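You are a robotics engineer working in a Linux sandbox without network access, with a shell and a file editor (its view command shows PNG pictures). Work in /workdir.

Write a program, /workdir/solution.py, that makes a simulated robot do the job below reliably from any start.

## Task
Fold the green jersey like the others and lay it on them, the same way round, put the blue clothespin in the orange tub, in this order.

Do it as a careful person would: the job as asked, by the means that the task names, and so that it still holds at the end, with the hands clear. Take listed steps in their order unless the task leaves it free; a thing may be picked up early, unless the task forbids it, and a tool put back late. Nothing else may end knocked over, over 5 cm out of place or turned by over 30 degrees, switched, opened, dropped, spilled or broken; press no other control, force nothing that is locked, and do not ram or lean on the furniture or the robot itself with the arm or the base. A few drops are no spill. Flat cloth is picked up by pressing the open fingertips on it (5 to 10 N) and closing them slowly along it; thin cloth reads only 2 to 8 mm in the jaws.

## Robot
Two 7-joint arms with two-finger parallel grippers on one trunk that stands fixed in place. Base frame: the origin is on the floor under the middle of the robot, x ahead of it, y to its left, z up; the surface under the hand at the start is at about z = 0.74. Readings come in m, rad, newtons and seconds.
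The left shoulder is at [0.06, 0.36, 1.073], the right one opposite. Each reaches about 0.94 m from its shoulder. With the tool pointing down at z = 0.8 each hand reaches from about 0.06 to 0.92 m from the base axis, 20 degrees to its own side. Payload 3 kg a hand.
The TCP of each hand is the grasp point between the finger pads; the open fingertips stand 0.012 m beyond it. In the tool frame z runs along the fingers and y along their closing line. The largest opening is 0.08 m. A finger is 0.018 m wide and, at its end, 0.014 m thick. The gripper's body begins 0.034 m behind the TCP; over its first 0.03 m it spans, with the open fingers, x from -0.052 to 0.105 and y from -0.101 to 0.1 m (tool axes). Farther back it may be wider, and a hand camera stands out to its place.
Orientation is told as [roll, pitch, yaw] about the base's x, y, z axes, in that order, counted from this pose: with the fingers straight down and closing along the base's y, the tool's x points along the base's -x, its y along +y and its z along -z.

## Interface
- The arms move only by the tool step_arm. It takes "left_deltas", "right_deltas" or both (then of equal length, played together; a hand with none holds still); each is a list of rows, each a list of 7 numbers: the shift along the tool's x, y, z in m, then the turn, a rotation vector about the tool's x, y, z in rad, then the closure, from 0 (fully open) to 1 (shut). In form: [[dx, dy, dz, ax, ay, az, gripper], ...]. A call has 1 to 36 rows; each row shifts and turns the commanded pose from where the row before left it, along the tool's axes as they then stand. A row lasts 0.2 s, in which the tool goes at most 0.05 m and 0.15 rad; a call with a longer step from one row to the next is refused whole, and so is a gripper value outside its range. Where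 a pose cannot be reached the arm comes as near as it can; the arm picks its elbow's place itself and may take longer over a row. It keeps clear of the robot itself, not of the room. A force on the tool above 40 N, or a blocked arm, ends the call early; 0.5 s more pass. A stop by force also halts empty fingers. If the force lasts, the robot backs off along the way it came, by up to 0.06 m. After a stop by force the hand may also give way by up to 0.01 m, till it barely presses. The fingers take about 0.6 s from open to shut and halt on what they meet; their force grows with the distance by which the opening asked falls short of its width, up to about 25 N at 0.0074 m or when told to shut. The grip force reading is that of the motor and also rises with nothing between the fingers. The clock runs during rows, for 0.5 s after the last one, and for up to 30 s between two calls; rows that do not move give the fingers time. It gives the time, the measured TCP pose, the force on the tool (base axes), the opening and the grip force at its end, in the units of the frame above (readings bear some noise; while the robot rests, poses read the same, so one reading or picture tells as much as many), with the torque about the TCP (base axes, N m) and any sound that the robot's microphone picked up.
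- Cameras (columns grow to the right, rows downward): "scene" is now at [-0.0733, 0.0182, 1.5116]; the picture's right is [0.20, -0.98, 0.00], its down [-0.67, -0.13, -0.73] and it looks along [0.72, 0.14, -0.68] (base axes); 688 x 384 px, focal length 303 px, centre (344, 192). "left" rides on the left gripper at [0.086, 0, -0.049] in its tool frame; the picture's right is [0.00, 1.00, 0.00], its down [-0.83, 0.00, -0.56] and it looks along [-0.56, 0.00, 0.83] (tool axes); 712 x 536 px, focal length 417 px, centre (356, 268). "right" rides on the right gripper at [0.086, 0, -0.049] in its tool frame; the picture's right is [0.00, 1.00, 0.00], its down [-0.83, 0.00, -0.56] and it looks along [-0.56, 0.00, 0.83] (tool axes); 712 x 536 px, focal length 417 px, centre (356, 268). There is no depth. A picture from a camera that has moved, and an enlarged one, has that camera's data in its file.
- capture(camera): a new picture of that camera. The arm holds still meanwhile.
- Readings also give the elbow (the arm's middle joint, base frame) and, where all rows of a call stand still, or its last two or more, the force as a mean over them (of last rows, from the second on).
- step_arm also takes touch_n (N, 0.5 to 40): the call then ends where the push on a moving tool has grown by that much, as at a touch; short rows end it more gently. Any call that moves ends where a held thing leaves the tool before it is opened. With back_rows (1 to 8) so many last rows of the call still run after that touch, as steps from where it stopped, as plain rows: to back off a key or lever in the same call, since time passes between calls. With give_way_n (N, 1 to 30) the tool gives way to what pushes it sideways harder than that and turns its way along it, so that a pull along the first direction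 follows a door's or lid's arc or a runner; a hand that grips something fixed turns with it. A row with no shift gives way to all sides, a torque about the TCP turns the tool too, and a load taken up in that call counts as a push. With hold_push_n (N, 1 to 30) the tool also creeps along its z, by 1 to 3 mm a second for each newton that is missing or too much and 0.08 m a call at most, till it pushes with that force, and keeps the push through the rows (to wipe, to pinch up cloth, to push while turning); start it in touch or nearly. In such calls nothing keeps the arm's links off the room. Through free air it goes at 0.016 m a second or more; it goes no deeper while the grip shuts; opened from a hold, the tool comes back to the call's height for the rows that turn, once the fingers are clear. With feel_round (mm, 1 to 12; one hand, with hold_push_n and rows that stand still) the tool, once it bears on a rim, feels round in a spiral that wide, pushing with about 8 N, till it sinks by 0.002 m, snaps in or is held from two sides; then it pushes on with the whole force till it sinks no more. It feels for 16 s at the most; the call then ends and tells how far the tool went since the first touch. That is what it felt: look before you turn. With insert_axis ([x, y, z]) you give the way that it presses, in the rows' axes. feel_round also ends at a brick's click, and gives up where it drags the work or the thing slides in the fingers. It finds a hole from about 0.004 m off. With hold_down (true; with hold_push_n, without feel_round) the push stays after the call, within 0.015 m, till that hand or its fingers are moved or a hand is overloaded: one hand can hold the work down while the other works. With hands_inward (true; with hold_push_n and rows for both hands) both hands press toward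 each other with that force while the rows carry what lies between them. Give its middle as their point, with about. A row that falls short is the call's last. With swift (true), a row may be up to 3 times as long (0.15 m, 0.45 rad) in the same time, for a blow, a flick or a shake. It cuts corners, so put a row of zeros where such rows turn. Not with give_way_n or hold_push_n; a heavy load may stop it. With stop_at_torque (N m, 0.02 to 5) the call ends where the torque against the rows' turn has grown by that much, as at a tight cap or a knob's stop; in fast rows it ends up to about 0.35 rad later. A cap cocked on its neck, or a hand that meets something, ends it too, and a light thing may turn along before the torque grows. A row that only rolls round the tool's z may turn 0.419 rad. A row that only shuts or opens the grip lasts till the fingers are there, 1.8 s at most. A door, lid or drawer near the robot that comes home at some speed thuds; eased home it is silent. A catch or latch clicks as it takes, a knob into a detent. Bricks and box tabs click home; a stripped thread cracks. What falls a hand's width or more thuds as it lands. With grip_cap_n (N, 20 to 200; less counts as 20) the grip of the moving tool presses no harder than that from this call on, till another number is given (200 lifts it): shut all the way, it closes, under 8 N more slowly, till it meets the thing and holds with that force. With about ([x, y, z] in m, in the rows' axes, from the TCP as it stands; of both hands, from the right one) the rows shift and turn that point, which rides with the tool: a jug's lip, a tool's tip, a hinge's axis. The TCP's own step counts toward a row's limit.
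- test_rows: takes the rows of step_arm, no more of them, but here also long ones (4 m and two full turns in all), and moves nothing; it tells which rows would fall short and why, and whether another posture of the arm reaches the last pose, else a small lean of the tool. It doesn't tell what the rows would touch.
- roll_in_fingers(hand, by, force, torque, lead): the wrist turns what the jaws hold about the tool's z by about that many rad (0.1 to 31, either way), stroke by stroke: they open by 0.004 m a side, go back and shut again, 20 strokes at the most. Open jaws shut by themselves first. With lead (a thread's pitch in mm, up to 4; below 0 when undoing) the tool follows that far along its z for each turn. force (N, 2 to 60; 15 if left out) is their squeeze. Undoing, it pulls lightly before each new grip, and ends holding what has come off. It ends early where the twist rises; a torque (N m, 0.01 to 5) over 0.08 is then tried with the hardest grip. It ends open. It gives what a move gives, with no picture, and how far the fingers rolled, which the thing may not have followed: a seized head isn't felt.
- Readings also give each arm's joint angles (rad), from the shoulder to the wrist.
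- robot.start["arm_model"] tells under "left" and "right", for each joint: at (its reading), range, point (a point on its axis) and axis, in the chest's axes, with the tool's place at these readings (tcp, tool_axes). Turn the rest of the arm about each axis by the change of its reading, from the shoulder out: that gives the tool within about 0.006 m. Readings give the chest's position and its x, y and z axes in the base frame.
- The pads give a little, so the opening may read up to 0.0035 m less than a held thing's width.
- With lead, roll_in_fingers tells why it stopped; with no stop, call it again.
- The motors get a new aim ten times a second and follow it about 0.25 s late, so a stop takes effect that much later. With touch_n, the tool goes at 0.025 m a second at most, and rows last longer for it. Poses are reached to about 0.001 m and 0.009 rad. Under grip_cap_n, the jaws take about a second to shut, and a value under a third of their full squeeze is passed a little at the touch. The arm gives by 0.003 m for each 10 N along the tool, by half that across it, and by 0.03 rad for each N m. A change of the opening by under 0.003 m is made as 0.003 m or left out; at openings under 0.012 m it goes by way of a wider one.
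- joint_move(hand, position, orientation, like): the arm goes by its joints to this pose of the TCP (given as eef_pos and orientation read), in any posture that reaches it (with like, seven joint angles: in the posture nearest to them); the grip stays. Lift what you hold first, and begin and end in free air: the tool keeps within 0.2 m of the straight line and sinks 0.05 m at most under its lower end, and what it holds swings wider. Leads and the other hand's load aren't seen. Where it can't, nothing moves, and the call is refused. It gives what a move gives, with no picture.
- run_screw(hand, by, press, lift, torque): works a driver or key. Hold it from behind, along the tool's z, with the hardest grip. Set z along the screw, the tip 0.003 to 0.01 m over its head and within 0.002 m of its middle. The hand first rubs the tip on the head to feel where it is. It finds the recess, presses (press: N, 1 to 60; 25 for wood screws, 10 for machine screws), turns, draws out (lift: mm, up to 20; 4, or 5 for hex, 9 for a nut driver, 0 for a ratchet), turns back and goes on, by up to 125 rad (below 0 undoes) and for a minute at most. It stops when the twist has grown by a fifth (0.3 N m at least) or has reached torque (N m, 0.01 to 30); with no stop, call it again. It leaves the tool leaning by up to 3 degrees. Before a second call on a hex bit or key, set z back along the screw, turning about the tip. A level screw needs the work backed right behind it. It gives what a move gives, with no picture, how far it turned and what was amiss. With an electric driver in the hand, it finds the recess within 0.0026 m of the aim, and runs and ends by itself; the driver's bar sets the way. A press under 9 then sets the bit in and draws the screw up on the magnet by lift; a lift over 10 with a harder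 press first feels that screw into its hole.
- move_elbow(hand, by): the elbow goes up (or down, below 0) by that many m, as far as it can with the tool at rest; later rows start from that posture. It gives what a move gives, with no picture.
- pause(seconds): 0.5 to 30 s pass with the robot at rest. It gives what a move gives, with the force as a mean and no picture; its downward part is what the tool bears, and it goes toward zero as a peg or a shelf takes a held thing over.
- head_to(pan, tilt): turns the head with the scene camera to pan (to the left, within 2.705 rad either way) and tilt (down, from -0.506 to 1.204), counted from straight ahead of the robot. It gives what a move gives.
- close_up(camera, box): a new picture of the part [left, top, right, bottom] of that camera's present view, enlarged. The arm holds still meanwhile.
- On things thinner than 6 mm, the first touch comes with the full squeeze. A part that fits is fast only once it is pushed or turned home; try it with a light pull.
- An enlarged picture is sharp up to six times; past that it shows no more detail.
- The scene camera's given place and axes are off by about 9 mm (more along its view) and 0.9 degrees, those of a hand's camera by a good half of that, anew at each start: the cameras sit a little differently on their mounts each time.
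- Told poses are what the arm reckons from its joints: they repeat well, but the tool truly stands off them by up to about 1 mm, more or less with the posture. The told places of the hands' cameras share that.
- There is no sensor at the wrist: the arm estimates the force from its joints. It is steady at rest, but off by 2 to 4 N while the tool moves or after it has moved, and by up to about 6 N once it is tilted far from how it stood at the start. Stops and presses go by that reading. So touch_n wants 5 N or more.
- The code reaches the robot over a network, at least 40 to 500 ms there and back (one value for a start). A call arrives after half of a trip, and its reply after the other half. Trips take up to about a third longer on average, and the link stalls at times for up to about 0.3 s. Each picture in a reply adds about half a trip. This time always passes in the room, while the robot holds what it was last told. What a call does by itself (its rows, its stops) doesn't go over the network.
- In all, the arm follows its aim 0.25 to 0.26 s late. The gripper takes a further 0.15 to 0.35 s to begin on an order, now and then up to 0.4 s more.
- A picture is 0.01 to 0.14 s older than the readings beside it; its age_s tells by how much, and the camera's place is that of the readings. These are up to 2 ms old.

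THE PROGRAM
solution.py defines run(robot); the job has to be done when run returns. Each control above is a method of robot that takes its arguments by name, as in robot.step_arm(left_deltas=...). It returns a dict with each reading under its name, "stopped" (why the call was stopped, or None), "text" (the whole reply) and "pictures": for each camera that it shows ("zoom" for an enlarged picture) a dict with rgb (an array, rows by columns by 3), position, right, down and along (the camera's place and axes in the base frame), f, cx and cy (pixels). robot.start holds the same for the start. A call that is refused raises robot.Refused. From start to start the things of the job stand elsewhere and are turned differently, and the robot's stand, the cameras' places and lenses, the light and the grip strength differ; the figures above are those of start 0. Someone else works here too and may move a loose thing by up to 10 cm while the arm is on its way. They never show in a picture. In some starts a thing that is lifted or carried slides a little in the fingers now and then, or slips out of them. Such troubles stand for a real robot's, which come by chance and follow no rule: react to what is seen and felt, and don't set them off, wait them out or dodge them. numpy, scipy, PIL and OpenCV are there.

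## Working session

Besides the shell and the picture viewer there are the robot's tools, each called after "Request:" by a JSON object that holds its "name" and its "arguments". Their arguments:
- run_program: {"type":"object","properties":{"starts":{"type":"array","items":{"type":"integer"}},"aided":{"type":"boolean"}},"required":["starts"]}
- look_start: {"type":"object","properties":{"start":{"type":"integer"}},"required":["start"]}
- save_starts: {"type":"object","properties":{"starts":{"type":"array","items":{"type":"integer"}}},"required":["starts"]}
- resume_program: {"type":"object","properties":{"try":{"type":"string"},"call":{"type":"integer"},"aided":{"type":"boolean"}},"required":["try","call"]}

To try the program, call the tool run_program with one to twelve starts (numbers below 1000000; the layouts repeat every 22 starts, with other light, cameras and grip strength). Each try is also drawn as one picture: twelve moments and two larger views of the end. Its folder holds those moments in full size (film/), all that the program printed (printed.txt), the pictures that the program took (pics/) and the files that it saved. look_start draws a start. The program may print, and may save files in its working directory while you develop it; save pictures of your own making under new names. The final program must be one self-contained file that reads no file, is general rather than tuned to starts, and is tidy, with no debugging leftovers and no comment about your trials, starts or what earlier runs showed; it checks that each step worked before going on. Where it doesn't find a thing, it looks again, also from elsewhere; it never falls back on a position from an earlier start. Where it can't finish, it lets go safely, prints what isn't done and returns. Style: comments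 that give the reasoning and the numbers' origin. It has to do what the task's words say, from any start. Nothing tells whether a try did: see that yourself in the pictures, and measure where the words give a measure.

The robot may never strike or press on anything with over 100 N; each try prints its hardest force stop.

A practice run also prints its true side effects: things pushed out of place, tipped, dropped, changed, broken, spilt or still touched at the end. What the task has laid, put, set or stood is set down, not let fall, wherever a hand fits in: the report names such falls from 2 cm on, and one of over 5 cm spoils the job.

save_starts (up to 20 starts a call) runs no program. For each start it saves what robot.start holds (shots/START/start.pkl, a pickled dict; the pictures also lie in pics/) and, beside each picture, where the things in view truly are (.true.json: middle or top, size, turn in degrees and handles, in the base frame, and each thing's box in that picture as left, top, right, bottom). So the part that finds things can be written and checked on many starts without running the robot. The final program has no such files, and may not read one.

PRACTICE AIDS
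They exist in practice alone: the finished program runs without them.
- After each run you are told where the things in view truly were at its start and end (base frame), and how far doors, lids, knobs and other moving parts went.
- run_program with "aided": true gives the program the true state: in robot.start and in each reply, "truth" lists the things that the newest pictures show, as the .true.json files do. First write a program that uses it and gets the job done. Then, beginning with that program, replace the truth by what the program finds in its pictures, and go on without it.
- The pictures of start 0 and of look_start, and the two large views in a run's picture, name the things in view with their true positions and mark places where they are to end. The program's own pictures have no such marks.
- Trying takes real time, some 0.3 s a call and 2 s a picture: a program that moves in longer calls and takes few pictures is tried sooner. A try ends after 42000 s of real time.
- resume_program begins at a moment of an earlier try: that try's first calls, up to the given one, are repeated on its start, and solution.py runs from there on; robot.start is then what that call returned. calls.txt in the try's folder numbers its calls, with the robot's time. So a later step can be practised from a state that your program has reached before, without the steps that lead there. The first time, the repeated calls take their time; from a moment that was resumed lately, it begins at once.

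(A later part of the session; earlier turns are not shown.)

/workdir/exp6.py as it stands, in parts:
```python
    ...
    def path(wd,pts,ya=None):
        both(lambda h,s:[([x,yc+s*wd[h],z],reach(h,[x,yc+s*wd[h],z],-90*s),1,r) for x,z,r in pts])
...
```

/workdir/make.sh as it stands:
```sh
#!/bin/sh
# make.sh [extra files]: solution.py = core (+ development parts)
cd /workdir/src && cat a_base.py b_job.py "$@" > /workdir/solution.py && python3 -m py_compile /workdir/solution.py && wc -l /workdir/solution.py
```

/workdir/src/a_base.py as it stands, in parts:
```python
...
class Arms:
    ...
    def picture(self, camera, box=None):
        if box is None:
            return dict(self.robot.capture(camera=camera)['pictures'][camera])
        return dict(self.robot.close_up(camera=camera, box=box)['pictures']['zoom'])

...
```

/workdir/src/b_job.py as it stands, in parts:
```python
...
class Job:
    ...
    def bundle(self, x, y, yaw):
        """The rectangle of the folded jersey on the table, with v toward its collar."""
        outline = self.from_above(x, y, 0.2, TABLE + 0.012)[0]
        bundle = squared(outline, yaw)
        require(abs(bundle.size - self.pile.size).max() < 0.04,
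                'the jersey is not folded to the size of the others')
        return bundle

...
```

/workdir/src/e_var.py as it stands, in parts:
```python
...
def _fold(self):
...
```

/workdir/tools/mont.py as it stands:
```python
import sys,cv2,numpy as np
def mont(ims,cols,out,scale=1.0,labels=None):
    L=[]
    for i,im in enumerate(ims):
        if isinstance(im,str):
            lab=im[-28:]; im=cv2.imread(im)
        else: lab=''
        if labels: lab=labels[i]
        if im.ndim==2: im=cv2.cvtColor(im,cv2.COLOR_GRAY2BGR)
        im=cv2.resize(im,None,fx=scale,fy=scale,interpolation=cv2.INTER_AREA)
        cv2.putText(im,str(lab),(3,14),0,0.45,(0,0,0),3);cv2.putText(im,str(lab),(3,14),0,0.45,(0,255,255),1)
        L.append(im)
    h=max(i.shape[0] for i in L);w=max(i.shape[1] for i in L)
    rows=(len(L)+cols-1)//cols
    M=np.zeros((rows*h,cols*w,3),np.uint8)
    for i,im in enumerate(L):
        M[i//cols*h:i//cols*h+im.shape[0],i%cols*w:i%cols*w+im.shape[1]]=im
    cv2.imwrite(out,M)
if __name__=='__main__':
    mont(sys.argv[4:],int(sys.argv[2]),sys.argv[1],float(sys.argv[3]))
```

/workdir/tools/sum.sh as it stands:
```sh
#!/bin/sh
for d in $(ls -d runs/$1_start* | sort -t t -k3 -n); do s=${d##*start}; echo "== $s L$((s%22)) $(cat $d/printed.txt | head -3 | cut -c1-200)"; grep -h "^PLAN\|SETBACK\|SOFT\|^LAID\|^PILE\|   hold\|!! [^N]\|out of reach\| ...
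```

```bash
cd /workdir; cat tools/fake.py; X=e_var.py python3 tools/fake.py 15 18 | cut -c1-200 | head -30
```

```text
"""Stand-in robot: perfect kinematics, flat pictures; the jersey's shape is set per stage. usage: fake.py layout..."""
import sys,glob,json,pickle,os,traceback; sys.path.insert(0,'/workdir')
import lib, numpy as np, cv2
from scipy.spatial.transform import Rotation as Rot
src=open('/workdir/src/a_base.py').read()+open('/workdir/src/b_job.py').read()+''.join(open('/workdir/src/'+f).read() for f in os.environ.get('X','').split())
A=np.array
def layout(n,G):
    T={}
    for f in glob.glob(f'/workdir/shots/{n}/pics/*.true.json')+glob.glob(f'/workdir/shots/{n}/*.true.json'):
        t=json.load(open(f)); t=t if isinstance(t,list) else t.get('things',t)
        for x in t: T[x['name']]=x
    st=pickle.load(open(f'/workdir/shots/{n}/start.pkl','rb'))
    known={3:(.754,-.469,16),8:(.75,-.65,19),10:(.785,-.642,28),11:(.84,-.36,-16),12:(.80,-.632,-2),13:(.843,-.747,-30),14:(.788,-.604,-8),20:(.793,-.696,-14)}
    P=[v for k,v in T.items() if 'folded red' in k]
    if P: pile=(*P[0]['centre'][:2],P[0]['yaw']+90)
    elif n in known: pile=known[n]
    else:
        p=G['find_pile'](st['pictures']['scene']); 
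        if p is None:
            o=G['outlines'](G['footprint'](st['pictures']['scene'],'red',0.775))[0]; r=G['rectangle'](o); pile=(*r.origin,G['wrap'](r.yaw,0,90))
        else: pile=(*p.origin,p.yaw)
    return st,T,pile
class Fake:
    class Refused(Exception): pass
    def __init__(s,n,G):
        s.G=G; st,T,pile=layout(n,G); F=G['Frame']; s.start=st
        s.J=A(T['green soccer jersey']['centre'][:2]); s.front=s.J[0]-0.227
        s.pile=F(pile[:2],pile[2],A([.205,.23])); s.tub=F(T['orange tub']['centre'][:2],T['orange tub']['yaw'],A([.1,.125])); s.pin=F(T['blue clothespin']['centre'][:2],T['blue clothespin']['yaw'],A([.018,.076]))
        s.p={h:A(st[h+'_eef_pos']) for h in('left','right')}; s.R={h:lib.rmat(st[h+'_orientation']) for h in s.p}; s.g={h:0.08 for h in s.p}
        s.kin={h:lib.Kin(st['arm_model'][h]) for h in s.p}; s.q={h:A(st[h+'_joint angles']) for h in s.p}
        s.pan,s.tilt=st['head pan, tilt']; s.held={}; s.t=0; s.hang=False; s.notes=[]; s.green=[s.J+[[-.05,.137],[-.12,0],[-.1,-.11],[.1,-.1],[.11,.04]]]; s.gz=0.75; s.white=[]
    def read(s,**k):
        r={'stopped':None,'text':'','t':s.t}
        for h in s.p:
            r[h+'_eef_pos']=s.p[h].tolist(); r[h+'_orientation']=Rot.from_matrix(s.R[h]@lib.R0).as_euler('xyz').tolist(); r[h+'_finger_gap']=s.g[h]; r[h+'_force']=[0,0,0]
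        r.update(k); return r
    def who(s): return '/'.join([f.name for f in traceback.extract_stack() if f.filename=='<string>' and f.name not in('move','run','<lambda>')][-2:])
    def step_arm(s,**k):
        n=0; bad={}
        hs=[h for h in s.p if h+'_deltas' in k]; assert len({len(k[h+'_deltas']) for h in hs})==1
        n=len(k[hs[0]+'_deltas']); assert 1<=n<=36
        for i in range(n):
            for h in hs:
                r=A(k[h+'_deltas'][i]); assert np.isfinite(r).all() and np.linalg.norm(r[:3])<=0.05 and np.linalg.norm(r[3:6])<=0.15 and 0<=r[6]<=1,r
                d=s.R[h]@r[:3]; s.p[h]=s.p[h]+d; turn=s.R[h]@lib.rv2m(r[3:6])@s.R[h].T; s.R[h]=Rot.from_matrix(turn@s.R[h]).as_matrix()
                if h in s.held:
                    o=s.held[h]; new=s.p[h][:2]+(turn@np.r_[o.origin+d[:2]-s.p[h][:2],0])[:2]; o.__init__(new,o.yaw+np.degrees(lib.m2rv(turn)[2]),o.size)
                g=0.08*(1-r[6])
                if g<0.001:
                    if s.g[h]>0.02:
                        for o in(s.pin,s.tub):
                            if o.clearance(s.p[h][:2])<0.004 and s.p[h][2]<0.8: s.held[h]=o; break
                    g=0.015 if s.held.get(h) is s.pin else 0.004
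                else: s.held.pop(h,None)
                s.g[h]=g
                if not os.environ.get('NOIK'):
                    s.q[h],e,er,_=s.kin[h].ik(s.p[h],s.R[h],s.q[h],14)
                    if e>0.008 or er>0.05: s.q[h],e,er,_=s.kin[h].ik(s.p[h],s.R[h],s.q[h],40)
                    if (e>0.008 or er>0.05) and e+er/5>bad.get(h,(0,))[0]: bad[h]=(float(round(e+er/5,3)),float(round(e,3)),float(round(er,2)),s.p[h].round(3).tolist(),s.q[h].round(1).tolist(),np.flatnonzero(np.minimum(s.q[h]-s.kin[h].rng[:,0],s.kin[h].rng[:,1]-s.q[h])<0.01).tolist())
            dd=np.linalg.norm(s.p['left']-s.p['right'])
            if dd<0.16: bad['near']=round(min(dd,bad.get('near',1)),3)
        if os.environ.get("Q"): s.notes.append(s.who()+str({h:(s.p[h].round(2).tolist(),np.degrees(Rot.from_matrix(s.R[h]@lib.R0).as_euler("xyz")).round().tolist(),s.q[h].round(1).tolist()) for h in hs}))
        if bad: s.notes.append(f'{s.who()} {bad}')
        s.t+=0.2*n+0.9; s.by[s.stage]=s.by.get(s.stage,0)+0.2*n+0.9
        return s.read()
    def head_to(s,pan,tilt): s.pan,s.tilt=pan,tilt; s.t+=1; return s.read()
    def cam(s,c):
        if c=='scene':
            R=Rot.from_euler('ZY',[s.pan,s.tilt]).as_matrix(); return dict(position=A([-0.0733,0.0182,1.5116]),right=-R[:,1],down=-R[:,2],along=R[:,0],f=303.,cx=344.,cy=192.),(384,688)
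        R=s.R[c]; return dict(position=s.p[c]+R@[0.086,0,-0.049],right=R@[0,1,0],down=R@[-0.826,0,-0.5636],along=R@[-0.5636,0,0.826],f=417.,cx=356.,cy=268.),(536,712)
    def draw(s,pic,shape):
        im=np.full((*shape,3),(150,150,160),np.uint8)
        def poly(P,z,col):
            P=A(P); P=np.c_[P,np.full(len(P),z)] if P.shape[1]==2 else P
            P=s.G['polyline']([*P,P[0]],0.02); P=P[(P-pic['position'])@pic['along']>0.02]
            if len(P)>2: cv2.fillPoly(im,[np.int32(np.clip(lib.project(pic,P),-5000,5000)*16)],col,shift=4)
        y=s.J[1]; poly([[s.front,y-.64],[s.front+.74,y-.64],[s.front+.74,y+.62],[s.front,y+.62]],0.74,(205,190,160))
        for z in(.745,.755,.765,.776): poly(s.pile.corners(),z,(190,60,60))
        poly(s.pile.world([[-.012,-.115],[.012,-.115],[.02,-.02],[-.02,-.02]]),.776,(240,240,240))
        for z in(.745,.76,.78): poly(s.tub.corners(),z,(220,110,30))
        poly(s.tub.world([[.015,-.038],[.031,-.038],[.031,.038],[.015,.038]]),.756,(220,190,30))
        for z in(.745,.756): poly(s.pin.corners(),z,(30,80,180))
        if s.hang:
            p=s.p['left']; 
            for d in([.04,0,0],[0,.04,0]): poly([p,p+d-A([0,0,.3]),p-[0,0,.55],p-d-A([0,0,.3])],0,(40,140,90))
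        else:
            for g in s.green: poly(g,s.gz,(40,140,90))
            for g in s.white: poly(g,s.gz,(240,240,240))
        pic['rgb']=np.uint8(np.clip(im+np.random.default_rng(0).normal(0,2,im.shape),0,255)); s.t+=0.5; return pic
    def capture(s,camera): return {'pictures':{camera:s.draw(*s.cam(camera))}}
    def close_up(s,camera,box):
        pic,shape=s.cam(camera); k=shape[1]/(box[2]-box[0]); pic['f']*=k; pic['cx']=(pic['cx']-box[0])*k; pic['cy']=(pic['cy']-box[1])*k
        assert box[0]>=0 and box[1]>=0 and box[2]<=shape[1] and box[3]<=shape[0],box
        return {'pictures':{'zoom':s.draw(pic,(int((box[3]-box[1])*k),shape[1]))}}
def go(n):
    G={'START':n}; exec(src,G); f=Fake(n,G); f.by={}; f.stage=''; F=G['Frame']; Job=G['Job']; m=G['mirrored']; jobs=[]
    half=[G[k] for k in('HEM_CORNER','ARMPIT','CUFF_LOW','CUFF_TOP','SEAM','COLLAR')]; full=A(half+[G['NECK']]+[m(p) for p in half[::-1]])
    def hook(name,before=None,after=None):
        if not hasattr(Job,name): return
        g=getattr(Job,name)
        def w(j,*a,**k):
            if not jobs: jobs.append(j)
            old=f.stage; f.stage=name
            if before: before(j)
            r=g(j,*a,**k)
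            if after: after(j)
            f.stage=old; return r
        setattr(Job,name,w)
    def setg(P,white=[],z=0.745): f.green=[P]; f.white=white; f.gz=z; f.hang=False
    rel=G['Arms'].release
    def release(a,hands,*r,**k):
        if f.stage=='take_tip' and 'left' not in hands: f.green=[f.green[0]+[0,0.2]]
        return rel(a,hands,*r,**k)
    G['Arms'].release=release
    for name in('survey','clear_table','spread','return_tub','pin_into_tub','fold_far_side','fold_in_half'): hook(name)
    hook('take_tip',after=lambda j:setattr(f,'hang',True))
    def diag(j):
        mid=np.clip(-0.04,j.hem+0.235,j.hem+0.27); fr=F((0,0),42); fr=F(A([0.46+0.4*(j.front-.51)-.025,mid-0.27])-fr.world(G['HEM_CORNER']),42); setg(fr.world(full))
    hook('take_diagonal',after=diag)
    hook('flat_jersey',before=lambda j:setg(F((max(.845,j.front+.31)-.165,j.hem),90).world(full),[F((.68,j.hem),90).world([[-.04,.15],[.04,.15],[.04,.3],[-.04,.3]])]))
    hook('fold_near_side',before=lambda j:setg(F((max(.86,j.front+.32)-.105,j.hem),90).world([[.105,0],[.105,.455],G['COLLAR'],G['NECK']]+[m(p) for p in half[::-1]])))
    hook('strip',before=lambda j:setg(F((j.front+.02+.105,min(j.hem,-0.122)),90).world([[.105,0],[.105,.455],G['COLLAR'],G['NECK'],m(G['COLLAR']),[-.105,.455],[-.105,0]])))
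    hook('hem_under_hands',before=lambda j:setg(f.green[0]+[0,max(0.1,-0.11-j.hem)]))
    hook('bundle',before=lambda j:setg(F((j.front+.125,max(min(j.hem,-.122)+.1,-.11)+.118),-90,A([.21,.235])).corners(),[F((j.front+.125,max(min(j.hem,-.122)+.1,-.11)+.118),-90).world([[-.012,-.117],[.012,-.117],[.02,-.02],[-.02,-.02]])],0.752))
    hook('slide_onto_pile')
    hook('check_on_pile',before=lambda j:setg(f.pile.corners(),[f.pile.world([[-.012,-.115],[.012,-.115],[.02,-.02],[-.02,-.02]])],0.793))
    home=f.tub.origin.copy(); hook('spread',before=lambda j:print('   parked tub',home,f.tub.origin.round(3),'pin',f.pin.origin.round(3)))
    try: G['run'](f)
    except Exception: traceback.print_exc()
    j=jobs[0]
    print(f'== {n} t {f.t:.0f} hem {j.hem:.3f} front {j.front:.3f} ends {np.round(j.ends,2)} pile {j.pile.origin.round(3)} {j.pile.yaw:.0f} tub off {np.linalg.norm(f.tub.origin-home):.3f} pin {f.tub.local(f.pin.origin).round(3)}')
    if os.environ.get('T'): print({k:round(v) for k,v in f.by.items()})
    for x in f.notes: print('    ',x)
if __name__=='__main__':
    from multiprocessing import Pool
    import io,contextlib
    def cap(n):
        b=io.StringIO()
        with contextlib.redirect_stdout(b),contextlib.redirect_stderr(b):
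            try: go(n)
            except Exception: traceback.print_exc()
        return b.getvalue()
    with Pool(os.cpu_count()) as P:
        for r in P.imap(cap,[int(a) for a in sys.argv[1:]] or range(22)): print(r,end='')
PLAN (-0.085, 0.13, 0) hem -0.2758268587647057 front 0.509549226431965 ends [-0.89025394  0.38417314] pile <Frame object at 0x7f2b2f58ac80>
   parked tub [0.66  0.076] [0.591 0.332] pin [0.782 0.334]
   crease [-0.00075336  0.10478936]
   hold [ 0.089 -0.085] turns 143.15112548166292 -29.585467001830693
Not done: put the tub back; put the clothespin in the tub (the orange tub was not found).
== 15 t 245 hem -0.276 front 0.510 ends [-0.89  0.38] pile [ 0.749 -0.64 ] 24 tub off 0.000 pin [-0.144 -0.247]
PLAN (0.045, 0.16, 0) hem -0.2757246939845045 front 0.5087660088391354 ends [-0.89157999  0.38427531] pile <Frame object at 0x7f2b2f58ad60>
   parked tub [0.618 0.143] [0.593 0.336] pin [0.758 0.338]
   crease [-0.00051562  0.10467014]
   hold [0.088 0.045] turns 54.884286484637684 53.55066374479904
== 18 t 241 hem -0.276 front 0.509 ends [-0.89  0.38] pile [ 0.688 -0.547] 18 tub off 0.000 pin [ 0.002 -0.033]
```

```bash
cd /workdir; cat > src/x.py <<'E'
_ft = find_thing
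def find_thing(picture, colour, *a):
    r = _ft(picture, colour, *a)
    print(colour, None if r is None else (r.origin.round(3), round(r.yaw), r.size.round(3)), np.round(a[2], 3), np.round(picture['position'], 2))
    if r is None and colour == 'orange' and not os.path.exists('/workdir/view/f.png'): cv2.imwrite('/workdir/view/f.png', picture['rgb'][..., ::-1])
    return r
import os
E
rm -f view/f.png; X="e_var.py x.py" python3 tools/fake.py 15 18 | cut -c1-200 | grep -v "PLAN\|crease" | head -48
```

```text
orange (array([0.662, 0.072]), 95, array([0.12 , 0.129])) [ 0.725 -0.222] [-0.07  0.02  1.51]
blue (array([0.78 , 0.105]), 120, array([0.026, 0.08 ])) [ 0.725 -0.222] [-0.07  0.02  1.51]
orange (array([0.66 , 0.078]), 95, array([0.101, 0.131])) [0.662 0.072] [0.65 0.22 0.99]
orange (array([0.66 , 0.078]), 95, array([0.101, 0.131])) [0.66  0.078] [0.65 0.22 0.99]
orange (array([0.591, 0.335]), 95, array([0.101, 0.131])) [0.59  0.335] [0.58 0.48 0.99]
blue (array([0.772, 0.11 ]), 118, array([0.019, 0.078])) [0.78  0.105] [0.71 0.22 0.95]
blue (array([0.772, 0.109]), 119, array([0.019, 0.078])) [0.772 0.11 ] [0.71 0.23 0.95]
blue (array([0.781, 0.335]), 119, array([0.019, 0.078])) [0.781 0.335] [0.72 0.45 0.95]
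   parked tub [0.66  0.076] [0.591 0.332] pin [0.782 0.334]
   hold [ 0.089 -0.085] turns 143.15112548166292 -29.585467001830693
orange (array([0.59 , 0.335]), 95, array([0.101, 0.131])) [0.591 0.335] [0.58 0.48 0.99]
orange None [0.66  0.078] [0.65 0.22 0.99]
orange None [0.66  0.078] [-0.07  0.02  1.51]
orange None [0.66  0.078] [-0.07  0.02  1.51]
orange None [0.66  0.078] [-0.07  0.02  1.51]
orange None [0.66  0.078] [0.7  0.78 1.1 ]
orange None [0.66  0.078] [0.7  0.38 1.1 ]
orange None [0.66  0.078] [ 0.7  -0.78  1.1 ]
orange None [0.66  0.078] [ 0.7  -0.38  1.1 ]
Not done: put the tub back; put the clothespin in the tub (the orange tub was not found).
== 15 t 245 hem -0.276 front 0.510 ends [-0.89  0.38] pile [ 0.749 -0.64 ] 24 tub off 0.000 pin [-0.144 -0.247]
orange (array([0.618, 0.139]), 99, array([0.119, 0.129])) [ 0.726 -0.226] [-0.07  0.02  1.51]
blue (array([0.772, 0.173]), 115, array([0.025, 0.079])) [ 0.726 -0.226] [-0.07  0.02  1.51]
orange (array([0.618, 0.145]), 98, array([0.101, 0.131])) [0.618 0.139] [0.6  0.28 0.99]
orange (array([0.618, 0.146]), 98, array([0.101, 0.131])) [0.618 0.145] [0.6  0.29 0.99]
orange (array([0.593, 0.338]), 98, array([0.101, 0.131])) [0.593 0.338] [0.57 0.48 0.99]
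blue (array([0.765, 0.176]), 114, array([0.019, 0.077])) [0.772 0.173] [0.72 0.29 0.95]
blue (array([0.765, 0.176]), 114, array([0.019, 0.078])) [0.765 0.176] [0.71 0.3  0.95]
blue (array([0.758, 0.338]), 115, array([0.019, 0.078])) [0.758 0.338] [0.7  0.46 0.95]
   parked tub [0.618 0.143] [0.593 0.336] pin [0.758 0.338]
   hold [0.088 0.045] turns 54.884286484637684 53.55066374479904
orange (array([0.593, 0.338]), 98, array([0.101, 0.131])) [0.593 0.338] [0.57 0.48 0.99]
orange None [0.618 0.145] [0.6  0.29 0.99]
orange (array([0.616, 0.161]), 8, array([0.085, 0.117])) [0.618 0.145] [-0.07  0.02  1.51]
orange (array([0.612, 0.164]), 8, array([0.082, 0.106])) [0.616 0.161] [0.47 0.14 0.99]
orange (array([0.612, 0.164]), 8, array([0.082, 0.107])) [0.612 0.164] [0.47 0.14 0.99]
blue (array([0.758, 0.339]), 115, array([0.019, 0.078])) [0.758 0.338] [0.7  0.46 0.95]
orange (array([0.612, 0.164]), 8, array([0.082, 0.107])) [0.612 0.164] [0.47 0.14 0.99]
== 18 t 241 hem -0.276 front 0.509 ends [-0.89  0.38] pile [ 0.688 -0.547] 18 tub off 0.000 pin [ 0.002 -0.033]
```

```bash
cd /workdir; sed -i 's/is s.pin else 0.004/is s.pin else 0.006/' tools/fake.py; sed -i "s/hook('check_on_pile',before=lambda j:setg(f.pile.corners()/hook('check_on_pile',before=lambda j:setg(F(f.pile.origin+[0.01,0.015],f.pile.yaw+6,f.pile.size).corners()/" tools/fake.py; X=e_var.py python3 tools/fake.py 2 11 17 6 1 16 9 7 5 15 18 8 13 | grep -v "parked\|^PLAN\|^PILE\|^LAID\|crease\| hold " | cut -c1-170 | head -70
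```

```text
TUG 0.03535089417361466 0.0017847659565065673 [0.08647358 0.03      ]
TUG 0.03535089417361466 0.0017847659565065673 [0.08647358 0.03      ]
== 2 t 280 hem -0.240 front 0.509 ends [-0.79  0.49] pile [ 0.773 -0.421] -21 tub off 0.000 pin [-0.011 -0.002]
TUG 0.03592583232716578 0.0006631161660294857 [0.08676419 0.015     ]
TUG 0.03592583232716578 0.0006631161660294857 [0.08676419 0.015     ]
== 11 t 281 hem -0.203 front 0.509 ends [-0.68  0.59] pile [ 0.84  -0.362] -16 tub off 0.000 pin [-0.011 -0.002]
TUG 0.03337276455199867 0.0010817721792416967 [0.08645886 0.03      ]
TUG 0.03337276455199867 0.0010817721792416967 [0.08645886 0.03      ]
== 17 t 283 hem -0.168 front 0.509 ends [-0.69  0.58] pile [ 0.73  -0.341] -30 tub off 0.000 pin [-0.011  0.002]
TUG 0.03555966139498873 0.001528779993410255 [0.08627523 0.015     ]
TUG 0.03555966139498873 0.001528779993410255 [0.08627523 0.015     ]
== 6 t 287 hem -0.275 front 0.509 ends [-0.89  0.39] pile [ 0.726 -0.521] -10 tub off 0.000 pin [-0.011 -0.002]
TUG 0.0350761639892175 0.0010926231762704386 [ 8.65073500e-02 -1.38777878e-17]
TUG 0.0350761639892175 0.0010926231762704386 [ 8.65073500e-02 -1.38777878e-17]
== 1 t 289 hem -0.120 front 0.509 ends [-0.59  0.69] pile [ 0.697 -0.255] -2 tub off 0.005 pin [-0.011 -0.002]
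TUG 0.03728618772783544 0.0006576843965792244 [ 8.64494214e-02 -1.38777878e-17]
TUG 0.03728618772783544 0.0006576843965792244 [ 8.64494214e-02 -1.38777878e-17]
== 16 t 288 hem -0.240 front 0.510 ends [-0.79  0.49] pile [ 0.738 -0.541] 0 tub off 0.000 pin [-0.011  0.002]
TUG 0.036053202329329515 0.0008754629602737956 [ 0.08639325 -0.03      ]
TUG 0.036053202329329515 0.0008754629602737956 [ 0.08639325 -0.03      ]
== 9 t 282 hem -0.240 front 0.510 ends [-0.79  0.49] pile [ 0.767 -0.419] 16 tub off 0.000 pin [-0.011  0.002]
TUG 0.03602278002910523 0.001462933980185225 [ 0.08651778 -0.015     ]
TUG 0.03602278002910523 0.001462933980185225 [ 0.08651778 -0.015     ]
== 7 t 280 hem -0.240 front 0.509 ends [-0.79  0.49] pile [ 0.692 -0.51 ] 13 tub off 0.000 pin [-0.011  0.001]
TUG 0.03489692290360027 0.00010144408589712557 [ 0.08651572 -0.06      ]
TUG 0.03489692290360027 0.00010144408589712557 [ 0.08651572 -0.06      ]
== 5 t 275 hem -0.240 front 0.509 ends [-0.79  0.48] pile [ 0.716 -0.479] 30 tub off 0.000 pin [-0.011 -0.002]
TUG 0.03503869981787281 0.00029063600799513124 [ 0.08640349 -0.045     ]
TUG 0.03503869981787281 0.00029063600799513124 [ 0.08640349 -0.045     ]
== 15 t 282 hem -0.276 front 0.510 ends [-0.89  0.38] pile [ 0.749 -0.64 ] 24 tub off 0.000 pin [-0.011 -0.002]
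TUG 0.036340653875254626 0.0001644113577672571 [ 0.08660321 -0.03      ]
TUG 0.036340653875254626 0.0001644113577672571 [ 0.08660321 -0.03      ]
== 18 t 278 hem -0.276 front 0.509 ends [-0.89  0.38] pile [ 0.688 -0.547] 18 tub off 0.000 pin [-0.011 -0.002]
TUG 0.03520557646287168 0.0006197591496964766 [ 0.08668235 -0.03      ]
TUG 0.03520557646287168 0.0006197591496964766 [ 0.08668235 -0.03      ]
== 8 t 282 hem -0.276 front 0.509 ends [-0.89  0.38] pile [ 0.751 -0.652] 19 tub off 0.000 pin [-0.011 -0.002]
TUG 0.03408971794138653 0.010697614359892074 [ 0.0865166 -0.015    ]
TUG 0.03408971794138653 0.010697614359892074 [ 0.0865166 -0.015    ]
== 13 t 340 hem -0.340 front 0.509 ends [-1.09  0.18] pile [ 0.841 -0.746] -30 tub off 0.005 pin [-0.011  0.002]
     _fold/slide {'right': (0.081, 0.074, 0.03, [0.868, -0.859, 0.806], [-0.6, 1.6, 0.0, 0.5, 0.0, -0.2, -0.2], [])}
     _fold/slide {'right': (0.084, 0.076, 0.04, [0.86, -0.863, 0.801], [-0.6, 1.6, 0.0, 0.5, 0.0, -0.2, -0.2], [])}
     slide/release {'right': (0.084, 0.076, 0.04, [0.86, -0.863, 0.801], [-0.6, 1.6, 0.0, 0.5, 0.0, -0.2, -0.2], [])}
```

```bash
cd /workdir; ./make.sh c_dev.py e_var.py
```

```text
1394 /workdir/solution.py
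```

Request:
{"name": "run_program", "arguments": {"starts": [89,90,93,94,96,97,99,103,104,105,106,293], "aided": true}}

```text
start 89: the program ran to its end; ended at 354 s after 165 calls; force stops 0; side effects: none; picture: runs/015_start89/film.png
truly, at the start (base frame, m): green soccer jersey middle [0.737, 0.064, 0.766], its own corners (two of the hem, then the upper outer ends) [[0.693, 0.024, 0.746], [0.702, 0.076, 0.742], [0.757, 0.036, 0.741], [0.686, 0.201, 0.747]], the middle of its top edge [0.761, 0.114, 0.742], 20% lying open; blue clothespin middle [0.79, 0.365, 0.748], turned -59.0 degrees; pin tub top [0.652, 0.37, 0.744], turned -77.0 degrees; orange tub middle [0.652, 0.37, 0.76], turned -77.0 degrees; yellow clothespin middle [0.674, 0.375, 0.752], turned -81.0 degrees; folded red soccer jersey middle [0.697, -0.253, 0.771], turned -92.0 degrees; folded blue soccer jersey middle [0.706, -0.263, 0.75], turned -95.0 degrees
truly, at the end (base frame, m): green soccer jersey middle [0.663, -0.23, 0.775], its own corners (two of the hem, then the upper outer ends) [[0.652, -0.084, 0.751], [0.702, -0.147, 0.754], [0.714, -0.302, 0.783], [0.656, -0.176, 0.752]], the middle of its top edge [0.815, -0.275, 0.783], 34% lying open; blue clothespin middle [0.644, 0.368, 0.752], turned -78.0 degrees; pin tub top [0.655, 0.371, 0.744], turned -78.0 degrees; orange tub middle [0.655, 0.371, 0.76], turned -78.0 degrees; yellow clothespin middle [0.68, 0.376, 0.752], turned -80.0 degrees

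start 90: the program ran to its end; ended at 303 s after 153 calls; force stops 0; side effects: none; picture: runs/015_start90/film.png
truly, at the start (base frame, m): green soccer jersey middle [0.737, -0.136, 0.766], its own corners (two of the hem, then the upper outer ends) [[0.693, -0.176, 0.746], [0.702, -0.124, 0.742], [0.757, -0.164, 0.741], [0.686, 0.001, 0.747]], the middle of its top edge [0.761, -0.086, 0.742], 20% lying open; blue clothespin middle [0.818, 0.231, 0.748], turned -79.0 degrees; pin tub top [0.678, 0.254, 0.744], turned -80.0 degrees; orange tub middle [0.678, 0.254, 0.76], turned -80.0 degrees; yellow clothespin middle [0.7, 0.258, 0.752], turned -84.0 degrees; folded red soccer jersey middle [0.774, -0.419, 0.771], turned -111.0 degrees; folded blue soccer jersey middle [0.781, -0.427, 0.75], turned -114.0 degrees
truly, at the end (base frame, m): green soccer jersey middle [0.757, -0.417, 0.792], its own corners (two of the hem, then the upper outer ends) [[0.91, -0.385, 0.795], [0.864, -0.474, 0.797], [0.683, -0.424, 0.792], [0.751, -0.473, 0.799]], the middle of its top edge [0.839, -0.498, 0.793], 26% lying open; blue clothespin middle [0.674, 0.253, 0.752], turned -80.0 degrees; pin tub top [0.681, 0.255, 0.744], turned -80.0 degrees

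start 93: the program ran to its end; ended at 330 s after 167 calls; force stops 0; side effects: none; picture: runs/015_start93/film.png
truly, at the start (base frame, m): green soccer jersey middle [0.737, -0.136, 0.766], its own corners (two of the hem, then the upper outer ends) [[0.693, -0.176, 0.746], [0.702, -0.124, 0.742], [0.757, -0.164, 0.741], [0.686, 0.001, 0.747]], the middle of its top edge [0.761, -0.086, 0.742], 20% lying open; blue clothespin middle [0.736, 0.189, 0.748], turned -74.0 degrees; pin tub top [0.627, 0.229, 0.744], turned -83.0 degrees; orange tub middle [0.627, 0.229, 0.76], turned -83.0 degrees; yellow clothespin middle [0.65, 0.231, 0.752], turned -87.0 degrees; folded red soccer jersey middle [0.715, -0.478, 0.771], turned -60.0 degrees; folded blue soccer jersey middle [0.727, -0.479, 0.75], turned -63.0 degrees
truly, at the end (base frame, m): green soccer jersey middle [0.704, -0.489, 0.791], its own corners (two of the hem, then the upper outer ends) [[0.779, -0.352, 0.791], [0.846, -0.528, 0.757], [0.715, -0.517, 0.787], [0.761, -0.495, 0.795]], the middle of its top edge [0.808, -0.455, 0.789], 28% lying open; blue clothespin middle [0.616, 0.224, 0.752], turned -84.0 degrees; pin tub top [0.626, 0.228, 0.744], turned -85.0 degrees; folded red soccer jersey middle [0.684, -0.463, 0.771], turned -75.0 degrees; folded blue soccer jersey middle [0.697, -0.465, 0.75], turned -72.0 degrees

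start 94: the program ran to its end; ended at 189 s after 102 calls; force stops 0; side effects: none; picture: runs/015_start94/film.png
truly, at the start (base frame, m): green soccer jersey middle [0.737, -0.236, 0.766], its own corners (two of the hem, then the upper outer ends) [[0.693, -0.276, 0.746], [0.702, -0.224, 0.742], [0.757, -0.264, 0.741], [0.686, -0.099, 0.747]], the middle of its top edge [0.761, -0.186, 0.742], 20% lying open; blue clothespin middle [0.803, 0.177, 0.748], turned -107.0 degrees; pin tub top [0.603, 0.146, 0.744], turned -65.0 degrees; orange tub middle [0.603, 0.146, 0.76], turned -65.0 degrees; yellow clothespin middle [0.624, 0.155, 0.752], turned -69.0 degrees; folded red soccer jersey middle [0.726, -0.519, 0.771], turned -100.0 degrees
truly, at the end (base frame, m): green soccer jersey middle [0.716, -0.045, 0.745], its own corners (two of the hem, then the upper outer ends) [[0.813, -0.29, 0.751], [0.58, -0.3, 0.752], [0.485, 0.076, 0.723], [0.723, 0.083, 0.762]], the middle of its top edge [0.723, 0.153, 0.743], 74% lying open; blue clothespin middle [0.593, 0.141, 0.752], turned 116.0 degrees; pin tub top [0.602, 0.148, 0.744], turned -65.0 degrees

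start 96: the program ran to its end; ended at 372 s after 164 calls; force stops 0; side effects: none; picture: runs/015_start96/film.png
truly, at the start (base frame, m): green soccer jersey middle [0.737, -0.236, 0.766], its own corners (two of the hem, then the upper outer ends) [[0.693, -0.276, 0.746], [0.702, -0.224, 0.742], [0.757, -0.264, 0.741], [0.686, -0.099, 0.747]], the middle of its top edge [0.761, -0.186, 0.742], 20% lying open; blue clothespin middle [0.744, 0.025, 0.748], turned -84.0 degrees; pin tub top [0.683, 0.16, 0.744], turned -59.0 degrees; orange tub middle [0.683, 0.16, 0.76], turned -59.0 degrees; yellow clothespin middle [0.702, 0.171, 0.752], turned -63.0 degrees; folded red soccer jersey middle [0.747, -0.633, 0.771], turned -70.0 degrees
truly, at the end (base frame, m): green soccer jersey middle [0.745, -0.642, 0.784], its own corners (two of the hem, then the upper outer ends) [[0.816, -0.553, 0.788], [0.854, -0.627, 0.785], [0.768, -0.686, 0.781], [0.806, -0.662, 0.796]], the middle of its top edge [0.87, -0.628, 0.789], 28% lying open; blue clothespin middle [0.663, 0.148, 0.752], turned -61.0 degrees; pin tub top [0.674, 0.155, 0.744], turned -59.0 degrees

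start 97: the program ran to its end; ended at 325 s after 163 calls; force stops 0; side effects: none; picture: runs/015_start97/film.png
truly, at the start (base frame, m): green soccer jersey middle [0.737, -0.136, 0.766], its own corners (two of the hem, then the upper outer ends) [[0.693, -0.176, 0.746], [0.702, -0.124, 0.742], [0.757, -0.164, 0.741], [0.686, 0.001, 0.747]], the middle of its top edge [0.761, -0.086, 0.742], 20% lying open; blue clothespin middle [0.777, 0.197, 0.748], turned -75.0 degrees; pin tub top [0.647, 0.216, 0.744], turned -106.0 degrees; orange tub middle [0.647, 0.216, 0.76], turned -106.0 degrees; yellow clothespin middle [0.669, 0.21, 0.752], turned -110.0 degrees
truly, at the end (base frame, m): green soccer jersey middle [0.734, -0.444, 0.78], its own corners (two of the hem, then the upper outer ends) [[0.804, -0.354, 0.788], [0.887, -0.516, 0.789], [0.776, -0.469, 0.786], [0.721, -0.363, 0.781]], the middle of its top edge [0.837, -0.372, 0.793], 30% lying open; blue clothespin middle [0.645, 0.22, 0.752], turned 72.0 degrees; pin tub top [0.651, 0.213, 0.744], turned -108.0 degrees

start 99: the program ran to its end; ended at 333 s after 156 calls; force stops 0; side effects: none; picture: runs/015_start99/film.png
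truly, at the start (base frame, m): green soccer jersey middle [0.737, -0.036, 0.766], its own corners (two of the hem, then the upper outer ends) [[0.693, -0.076, 0.746], [0.702, -0.024, 0.742], [0.757, -0.064, 0.741], [0.686, 0.101, 0.747]], the middle of its top edge [0.761, 0.014, 0.742], 20% lying open; blue clothespin middle [0.819, 0.251, 0.748], turned -72.0 degrees; pin tub top [0.677, 0.35, 0.744], turned -62.0 degrees; orange tub middle [0.677, 0.35, 0.76], turned -62.0 degrees; yellow clothespin middle [0.697, 0.361, 0.752], turned -66.0 degrees
truly, at the end (base frame, m): green soccer jersey middle [0.828, -0.364, 0.79], its own corners (two of the hem, then the upper outer ends) [[0.933, -0.352, 0.791], [0.933, -0.46, 0.791], [0.812, -0.439, 0.791], [0.871, -0.402, 0.802]], the middle of its top edge [0.935, -0.416, 0.787], 27% lying open; blue clothespin middle [0.672, 0.347, 0.752], turned -64.0 degrees; pin tub top [0.679, 0.352, 0.744], turned -63.0 degrees; orange tub middle [0.679, 0.352, 0.76], turned -63.0 degrees; yellow clothespin middle [0.702, 0.364, 0.752], turned -68.0 degrees

start 103: the program ran to its end; ended at 148 s after 90 calls; force stops 0; side effects: none; picture: runs/015_start103/film.png
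truly, at the start (base frame, m): green soccer jersey middle [0.737, -0.236, 0.766], its own corners (two of the hem, then the upper outer ends) [[0.693, -0.276, 0.746], [0.702, -0.224, 0.742], [0.757, -0.264, 0.741], [0.686, -0.099, 0.747]], the middle of its top edge [0.761, -0.186, 0.742], 20% lying open; blue clothespin middle [0.772, 0.109, 0.748], turned -61.0 degrees; pin tub top [0.66, 0.076, 0.744], turned -85.0 degrees; orange tub middle [0.66, 0.076, 0.76], turned -85.0 degrees; yellow clothespin middle [0.682, 0.078, 0.752], turned -89.0 degrees
truly, at the end (base frame, m): green soccer jersey middle [0.696, -0.069, 0.748], its own corners (two of the hem, then the upper outer ends) [[0.566, -0.316, 0.753], [0.847, -0.295, 0.742], [0.761, 0.063, 0.744], [0.491, 0.07, 0.713]], the middle of its top edge [0.716, 0.028, 0.755], 66% lying open; blue clothespin middle [0.654, 0.072, 0.752], turned -86.0 degrees; pin tub top [0.663, 0.077, 0.744], turned -85.0 degrees

start 104: the program ran to its end; ended at 368 s after 164 calls; force stops 0; side effects: none; picture: runs/015_start104/film.png
truly, at the start (base frame, m): green soccer jersey middle [0.737, -0.136, 0.766], its own corners (two of the hem, then the upper outer ends) [[0.693, -0.176, 0.746], [0.702, -0.124, 0.742], [0.757, -0.164, 0.741], [0.686, 0.001, 0.747]], the middle of its top edge [0.761, -0.086, 0.742], 20% lying open; blue clothespin middle [0.808, 0.142, 0.748], turned -93.0 degrees; pin tub top [0.624, 0.17, 0.744], turned -124.0 degrees; orange tub middle [0.624, 0.17, 0.76], turned -124.0 degrees; yellow clothespin middle [0.643, 0.157, 0.752], turned -128.0 degrees
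truly, at the end (base frame, m): green soccer jersey middle [0.74, -0.477, 0.788], its own corners (two of the hem, then the upper outer ends) [[0.839, -0.485, 0.789], [0.834, -0.548, 0.791], [0.75, -0.546, 0.791], [0.773, -0.512, 0.801]], the middle of its top edge [0.846, -0.519, 0.788], 27% lying open; blue clothespin middle [0.598, 0.174, 0.752], turned -127.0 degrees; pin tub top [0.615, 0.176, 0.744], turned -125.0 degrees

start 105: the program ran to its end; ended at 379 s after 161 calls; force stops 0; side effects: none; picture: runs/015_start105/film.png
truly, at the start (base frame, m): green soccer jersey middle [0.737, -0.036, 0.766], its own corners (two of the hem, then the upper outer ends) [[0.693, -0.076, 0.746], [0.702, -0.024, 0.742], [0.757, -0.064, 0.741], [0.686, 0.101, 0.747]], the middle of its top edge [0.761, 0.014, 0.742], 20% lying open; blue clothespin middle [0.729, 0.319, 0.748], turned -85.0 degrees; pin tub top [0.607, 0.344, 0.744], turned -116.0 degrees; folded red soccer jersey middle [0.758, -0.332, 0.771], turned -118.0 degrees; folded blue soccer jersey middle [0.763, -0.338, 0.75], turned -121.0 degrees
truly, at the end (base frame, m): green soccer jersey middle [0.746, -0.321, 0.792], its own corners (two of the hem, then the upper outer ends) [[0.862, -0.312, 0.791], [0.845, -0.35, 0.791], [0.755, -0.42, 0.783], [0.771, -0.299, 0.786]], the middle of its top edge [0.844, -0.393, 0.786], 28% lying open; blue clothespin middle [0.602, 0.351, 0.752], turned -116.0 degrees; pin tub top [0.609, 0.343, 0.744], turned -116.0 degrees; orange tub middle [0.609, 0.343, 0.76], turned -116.0 degrees; yellow clothespin middle [0.632, 0.332, 0.752], turned -120.0 degrees

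start 106: the program ran to its end; ended at 243 s after 107 calls; force stops 0; side effects: none; picture: runs/015_start106/film.png
truly, at the start (base frame, m): green soccer jersey middle [0.737, -0.236, 0.766], its own corners (two of the hem, then the upper outer ends) [[0.693, -0.276, 0.746], [0.702, -0.224, 0.742], [0.757, -0.264, 0.741], [0.686, -0.099, 0.747]], the middle of its top edge [0.761, -0.186, 0.742], 20% lying open; blue clothespin middle [0.765, 0.176, 0.748], turned -65.0 degrees; pin tub top [0.618, 0.143, 0.744], turned -82.0 degrees; orange tub middle [0.618, 0.143, 0.76], turned -82.0 degrees; yellow clothespin middle [0.641, 0.146, 0.752], turned -86.0 degrees; folded red soccer jersey middle [0.692, -0.54, 0.771], turned -74.0 degrees; folded blue soccer jersey middle [0.706, -0.538, 0.75], turned -76.0 degrees
truly, at the end (base frame, m): green soccer jersey middle [0.631, -0.041, 0.751], its own corners (two of the hem, then the upper outer ends) [[0.66, -0.27, 0.752], [0.589, -0.27, 0.756], [0.688, 0.059, 0.766], [0.585, 0.046, 0.773]], the middle of its top edge [0.635, 0.081, 0.742], 42% lying open; blue clothespin middle [0.603, 0.139, 0.752], turned -83.0 degrees; pin tub top [0.616, 0.145, 0.744], turned -83.0 degrees; folded red soccer jersey middle [0.692, -0.54, 0.771], turned -74.0 degrees

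start 293: the program ran to its end; ended at 334 s after 158 calls; force stops 0; side effects: none; picture: runs/015_start293/film.png
truly, at the start (base frame, m): green soccer jersey middle [0.737, -0.136, 0.766], its own corners (two of the hem, then the upper outer ends) [[0.693, -0.176, 0.746], [0.702, -0.124, 0.742], [0.757, -0.164, 0.741], [0.686, 0.001, 0.747]], the middle of its top edge [0.761, -0.086, 0.742], 20% lying open; blue clothespin middle [0.747, 0.258, 0.748], turned -59.0 degrees; pin tub top [0.608, 0.244, 0.744], turned -117.0 degrees; orange tub middle [0.608, 0.244, 0.76], turned -117.0 degrees; yellow clothespin middle [0.629, 0.233, 0.752], turned -121.0 degrees
truly, at the end (base frame, m): green soccer jersey middle [0.657, -0.52, 0.785], its own corners (two of the hem, then the upper outer ends) [[0.758, -0.44, 0.792], [0.807, -0.536, 0.789], [0.607, -0.574, 0.776], [0.689, -0.567, 0.804]], the middle of its top edge [0.77, -0.544, 0.795], 25% lying open; blue clothespin middle [0.589, 0.256, 0.752], turned 65.0 degrees; pin tub top [0.599, 0.248, 0.744], turned -116.0 degrees; folded red soccer jersey middle [0.721, -0.472, 0.771], turned -83.0 degrees; orange tub middle [0.599, 0.248, 0.76], turned -116.0 degrees
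```

```bash
cd /workdir; sed -i 's/\^PILE\\|/^PILE\\|^TUG\\|crease \\|/' tools/sum.sh; tools/sum.sh 015 150; python3 - <<'E'
import sys,glob,re; sys.path.insert(0,'tools')
from mont import mont
import cv2, numpy as np
ims=[];labs=[]
def crop(p):
    im=cv2.imread(p); hsv=cv2.cvtColor(im,cv2.COLOR_BGR2HSV); m=(hsv[...,0]>57)&(hsv[...,0]<90)&(hsv[...,1]>75)
    r,c=np.median(np.argwhere(m),axis=0).astype(int); im=cv2.copyMakeBorder(im,100,100,100,100,0); return im[r+5:r+195,c+5:c+195]
for s in (90,99,105,89,104,97,293,93,96):
    d=f'runs/015_start{s}/'
    fs=[glob.glob(d+'top*bundle.png')[0],glob.glob(d+'top*_fold.png')[0]]+sorted(glob.glob(d+'top*check*'))
    for k in range(5):
        ims.append(crop(fs[k]) if k<len(fs) else np.zeros((190,190,3),np.uint8)); labs.append(f'{s} '+('bundle','wiped','laid','tug1','tug2')[k])
mont(ims,10,'view/a.png',1.05,labs)
E
```

```text
== 89 L1 
PLAN (0.075, 0.13, 0) hem -0.12   pile F(0.700,-0.251 -2.1 0.203x0.229)
   crease [-0.03, 0.099]
   hold [0.087, 0.075] turns 43.642 44.76
LAID [-0.036, -0.007] -5.711 [0.223, 0.204] [0.202, 0.228]
PILE [('red ', [0.725, -0.266, 0.771], -79.0), ('blue', [0.729, -0.266, 0.75], -82.0)]
TUG 0.05 0.001 [0.095, -0.0]
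LAID [0.006, -0.005] -4.663 [0.213, 0.225] [0.202, 0.228]
PILE [('red ', [0.733, -0.291, 0.771], -69.0), ('blue', [0.736, -0.293, 0.75], -72.0)]
TUG 0.02 0.008 [-0.09, 0.075]
SETBACK the cloth could not be pinched up
== 90 L2 
PLAN (0.075, 0.075, 0) hem -0.24   pile F(0.774,-0.426 -21.9 0.202x0.228)
   crease [0.036, 0.114]
SOFT the first side fold is crooked
SOFT the second side fold is crooked
   hold [0.08, 0.075] turns 57.393 12.324
LAID [0.017, -0.009] 6.393 [0.197, 0.222] [0.201, 0.227]
PILE [('red ', [0.787, -0.444, 0.771], -99.0), ('blue', [0.786, -0.444, 0.75], -108.0)]
TUG 0.036 0.001 [-0.083, -0.0]
LAID [-0.001, -0.004] 0.779 [0.202, 0.223] [0.201, 0.227]
PILE [('red ', [0.794, -0.436, 0.771], -104.0), ('blue', [0.793, -0.432, 0.75], -113.0)]
TUG 0.006 0.003 [-0.085, -0.0]
== 93 L5 
PLAN (-0.085, 0.1, 0) hem -0.24   pile F(0.718,-0.480 30.9 0.200x0.227)
   crease [0.103, 0.073]
SOFT the first side fold is crooked
   hold [0.094, -0.085] turns 134.395 -17.843
LAID [0.012, 0.017] -2.412 [0.22, 0.225] [0.2, 0.226]
PILE [('red ', [0.714, -0.474, 0.771], -70.0), ('blue', [0.726, -0.478, 0.75], -67.0)]
TUG 0.027 0.002 [-0.094, -0.09]
#126 tug/pinch   real 95 t 254.1 | r n8 [0.624, -0.4487, 0.8028]  gap 0.0144  !! stopped in row 7 (right hand): the held thing left the tool; the comm
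LAID [-0.014, -0.013] -11.97 [0.219, 0.225] [0.2, 0.226]
PILE [('red ', [0.684, -0.463, 0.771], -75.0), ('blue', [0.697, -0.465, 0.75], -72.0)]
TUG 0.051 0.001 [0.093, -0.045]
LAID [-0.003, -0.005] -4.283 [0.217, 0.225] [0.2, 0.226]
PILE [('red ', [0.684, -0.463, 0.771], -75.0), ('blue', [0.697, -0.465, 0.75], -72.0)]
== 94 L6 
PLAN (0.075, 0.1, 0) hem -0.283   pile F(0.734,-0.519 -10.0 0.195x0.220)
SETBACK the jersey does not lie spread out
== 96 L8 
PLAN (0.01, 0.16, 0.06) hem -0.3   pile F(0.745,-0.639 19.3 0.199x0.223)
   crease [0.004, 0.105]
   hold [0.089, 0.01] turns 88.222 24.414
LAID [0.071, 0.01] 9.662 [0.205, 0.226] [0.199, 0.223]
PILE [('red ', [0.747, -0.633, 0.771], -71.0), ('blue', [0.761, -0.631, 0.75], -73.0)]
TUG 0.093 0.0 [-0.086, -0.03]
LAID [0.015, -0.008] -5.57 [0.217, 0.224] [0.199, 0.223]
PILE [('red ', [0.731, -0.589, 0.771], -83.0), ('blue', [0.75, -0.603, 0.75], -80.0)]
TUG 0.032 0.005 [-0.092, 0.075]
LAID [0.002, 0.0] 2.829 [0.216, 0.227] [0.199, 0.223]
PILE [('red ', [0.728, -0.576, 0.771], -76.0), ('blue', [0.749, -0.59, 0.75], -73.0)]
== 97 L9 
PLAN (0.075, 0.1, 0) hem -0.24   pile F(0.765,-0.420 15.3 0.210x0.233)
   crease [0.017, 0.086]
   hold [0.102, 0.075] turns 55.079 49.02
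LAID [0.056, -0.031] 18.928 [0.237, 0.212] [0.209, 0.234]
PILE [('red ', [0.805, -0.429, 0.771], -35.0), ('blue', [0.792, -0.423, 0.75], -63.0)]
TUG 0.115 0.004 [-0.103, -0.0]
LAID [0.018, -0.004] 11.874 [0.261, 0.227] [0.209, 0.234]
PILE [('red ', [0.808, -0.423, 0.771], -41.0), ('blue', [0.796, -0.415, 0.75], -69.0)]
TUG 0.053 0.0 [-0.07, -0.098]
SETBACK the cloth could not be pinched up
== 99 L11 
PLAN (0.075, 0.1, 0) hem -0.204   pile F(0.836,-0.357 -16.8 0.200x0.224)
   crease [0.026, 0.104]
   hold [0.086, 0.075] turns 73.1 2.952
#95 slide/pinch   real 122 t 222.6 | r n10 [0.5226, -0.0426, 0.7608]  gap 0.0152  !! stopped in row 9 (right hand): the held thing left the tool; the 
LAID [0.017, 0.004] 4.585 [0.198, 0.228] [0.199, 0.225]
PILE [('red ', [0.86, -0.396, 0.771], -100.0), ('blue', [0.857, -0.394, 0.75], -108.0)]
TUG 0.029 0.001 [-0.083, -0.06]
LAID [0.004, 0.001] 1.019 [0.208, 0.224] [0.199, 0.225]
PILE [('red ', [0.86, -0.394, 0.771], -102.0), ('blue', [0.857, -0.391, 0.75], -109.0)]
TUG 0.007 0.0 [-0.088, -0.045]
== 103 L15 
PLAN (-0.085, 0.13, 0) hem -0.295   pile F(0.714,-0.591 23.4 0.199x0.224)
SETBACK the jersey does not lie spread out
== 104 L16 
PLAN (0.075, 0.075, 0) hem -0.24   pile F(0.757,-0.489 -16.6 0.207x0.234)
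   crease [-0.032, 0.117]
   hold [0.087, 0.075] turns 56.05 20.757
LAID [0.035, -0.011] 15.282 [0.207, 0.221] [0.207, 0.233]
PILE [('red ', [0.776, -0.523, 0.771], -79.0), ('blue', [0.769, -0.515, 0.75], -96.0)]
TUG 0.076 0.0 [-0.087, -0.03]
LAID [0.007, -0.005] 10.865 [0.216, 0.228] [0.207, 0.233]
PILE [('red ', [0.777, -0.522, 0.771], -79.0), ('blue', [0.769, -0.515, 0.75], -96.0)]
TUG 0.038 0.007 [-0.092, -0.075]
LAID [0.001, -0.002] 3.949 [0.21, 0.23] [0.207, 0.233]
PILE [('red ', [0.777, -0.522, 0.771], -79.0), ('blue', [0.769, -0.515, 0.75], -96.0)]
== 105 L17 
PLAN (0.075, 0.13, 0) hem -0.16   pile F(0.759,-0.333 -28.4 0.209x0.236)
   crease [-0.091, 0.132]
SOFT the first side fold is crooked
   hold [0.091, 0.075] turns 62.64 3.777
LAID [-0.004, 0.002] -10.0 [0.217, 0.25] [0.21, 0.237]
PILE [('red ', [0.763, -0.352, 0.771], -117.0), ('blue', [0.765, -0.348, 0.75], -121.0)]
TUG 0.034 0.013 [-0.035, -0.109]
LAID [-0.002, -0.009] -3.208 [0.215, 0.245] [0.21, 0.237]
PILE [('red ', [0.763, -0.352, 0.771], -117.0), ('blue', [0.765, -0.348, 0.75], -121.0)]
TUG 0.017 0.002 [0.092, 0.075]
LAID [0.001, -0.002] -2.841 [0.219, 0.247] [0.21, 0.237]
PILE [('red ', [0.763, -0.352, 0.771], -117.0), ('blue', [0.765, -0.348, 0.75], -121.0)]
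== 106 L18 
PLAN (0.045, 0.16, 0) hem -0.275   pile F(0.694,-0.537 16.0 0.199x0.223)
   crease [-0.014, 0.095]
#80 fold_in_half/through   real 43 t 188.4 | l n21 [0.7147, 0.165, 0.8086]  gap 0.0  | r n21 [0.5529, 0.1654, 0.8086]  gap 0.003  !! stopped in row 4 
SETBACK a move was stopped: stopped in row 4 (left hand): the held thing left the tool; the commanded pose is now the measured one
#81 _fold/let_go   real 47 t 190.0 | r n6 [0.5642, 0.1656, 0.8177]  gap 0.003  !! None ['right hand out of reach, approached as far as the arm can: ro
== 293 L7 
PLAN (0.075, 0.13, 0) hem -0.24   pile F(0.687,-0.512 12.5 0.199x0.222)
   crease [0.063, 0.099]
SOFT the first side fold is crooked
   hold [0.084, 0.075] turns 43.242 60.242
LAID [0.041, -0.022] 19.544 [0.201, 0.22] [0.198, 0.221]
PILE [('red ', [0.703, -0.502, 0.771], -62.0), ('blue', [0.708, -0.503, 0.75], -74.0)]
TUG 0.097 0.001 [-0.085, -0.015]
LAID [-0.002, -0.008] -0.437 [0.2, 0.206] [0.198, 0.221]
PILE [('red ', [0.721, -0.472, 0.771], -83.0), ('blue', [0.721, -0.483, 0.75], -95.0)]
TUG 0.009 0.007 [0.084, 0.075]
```

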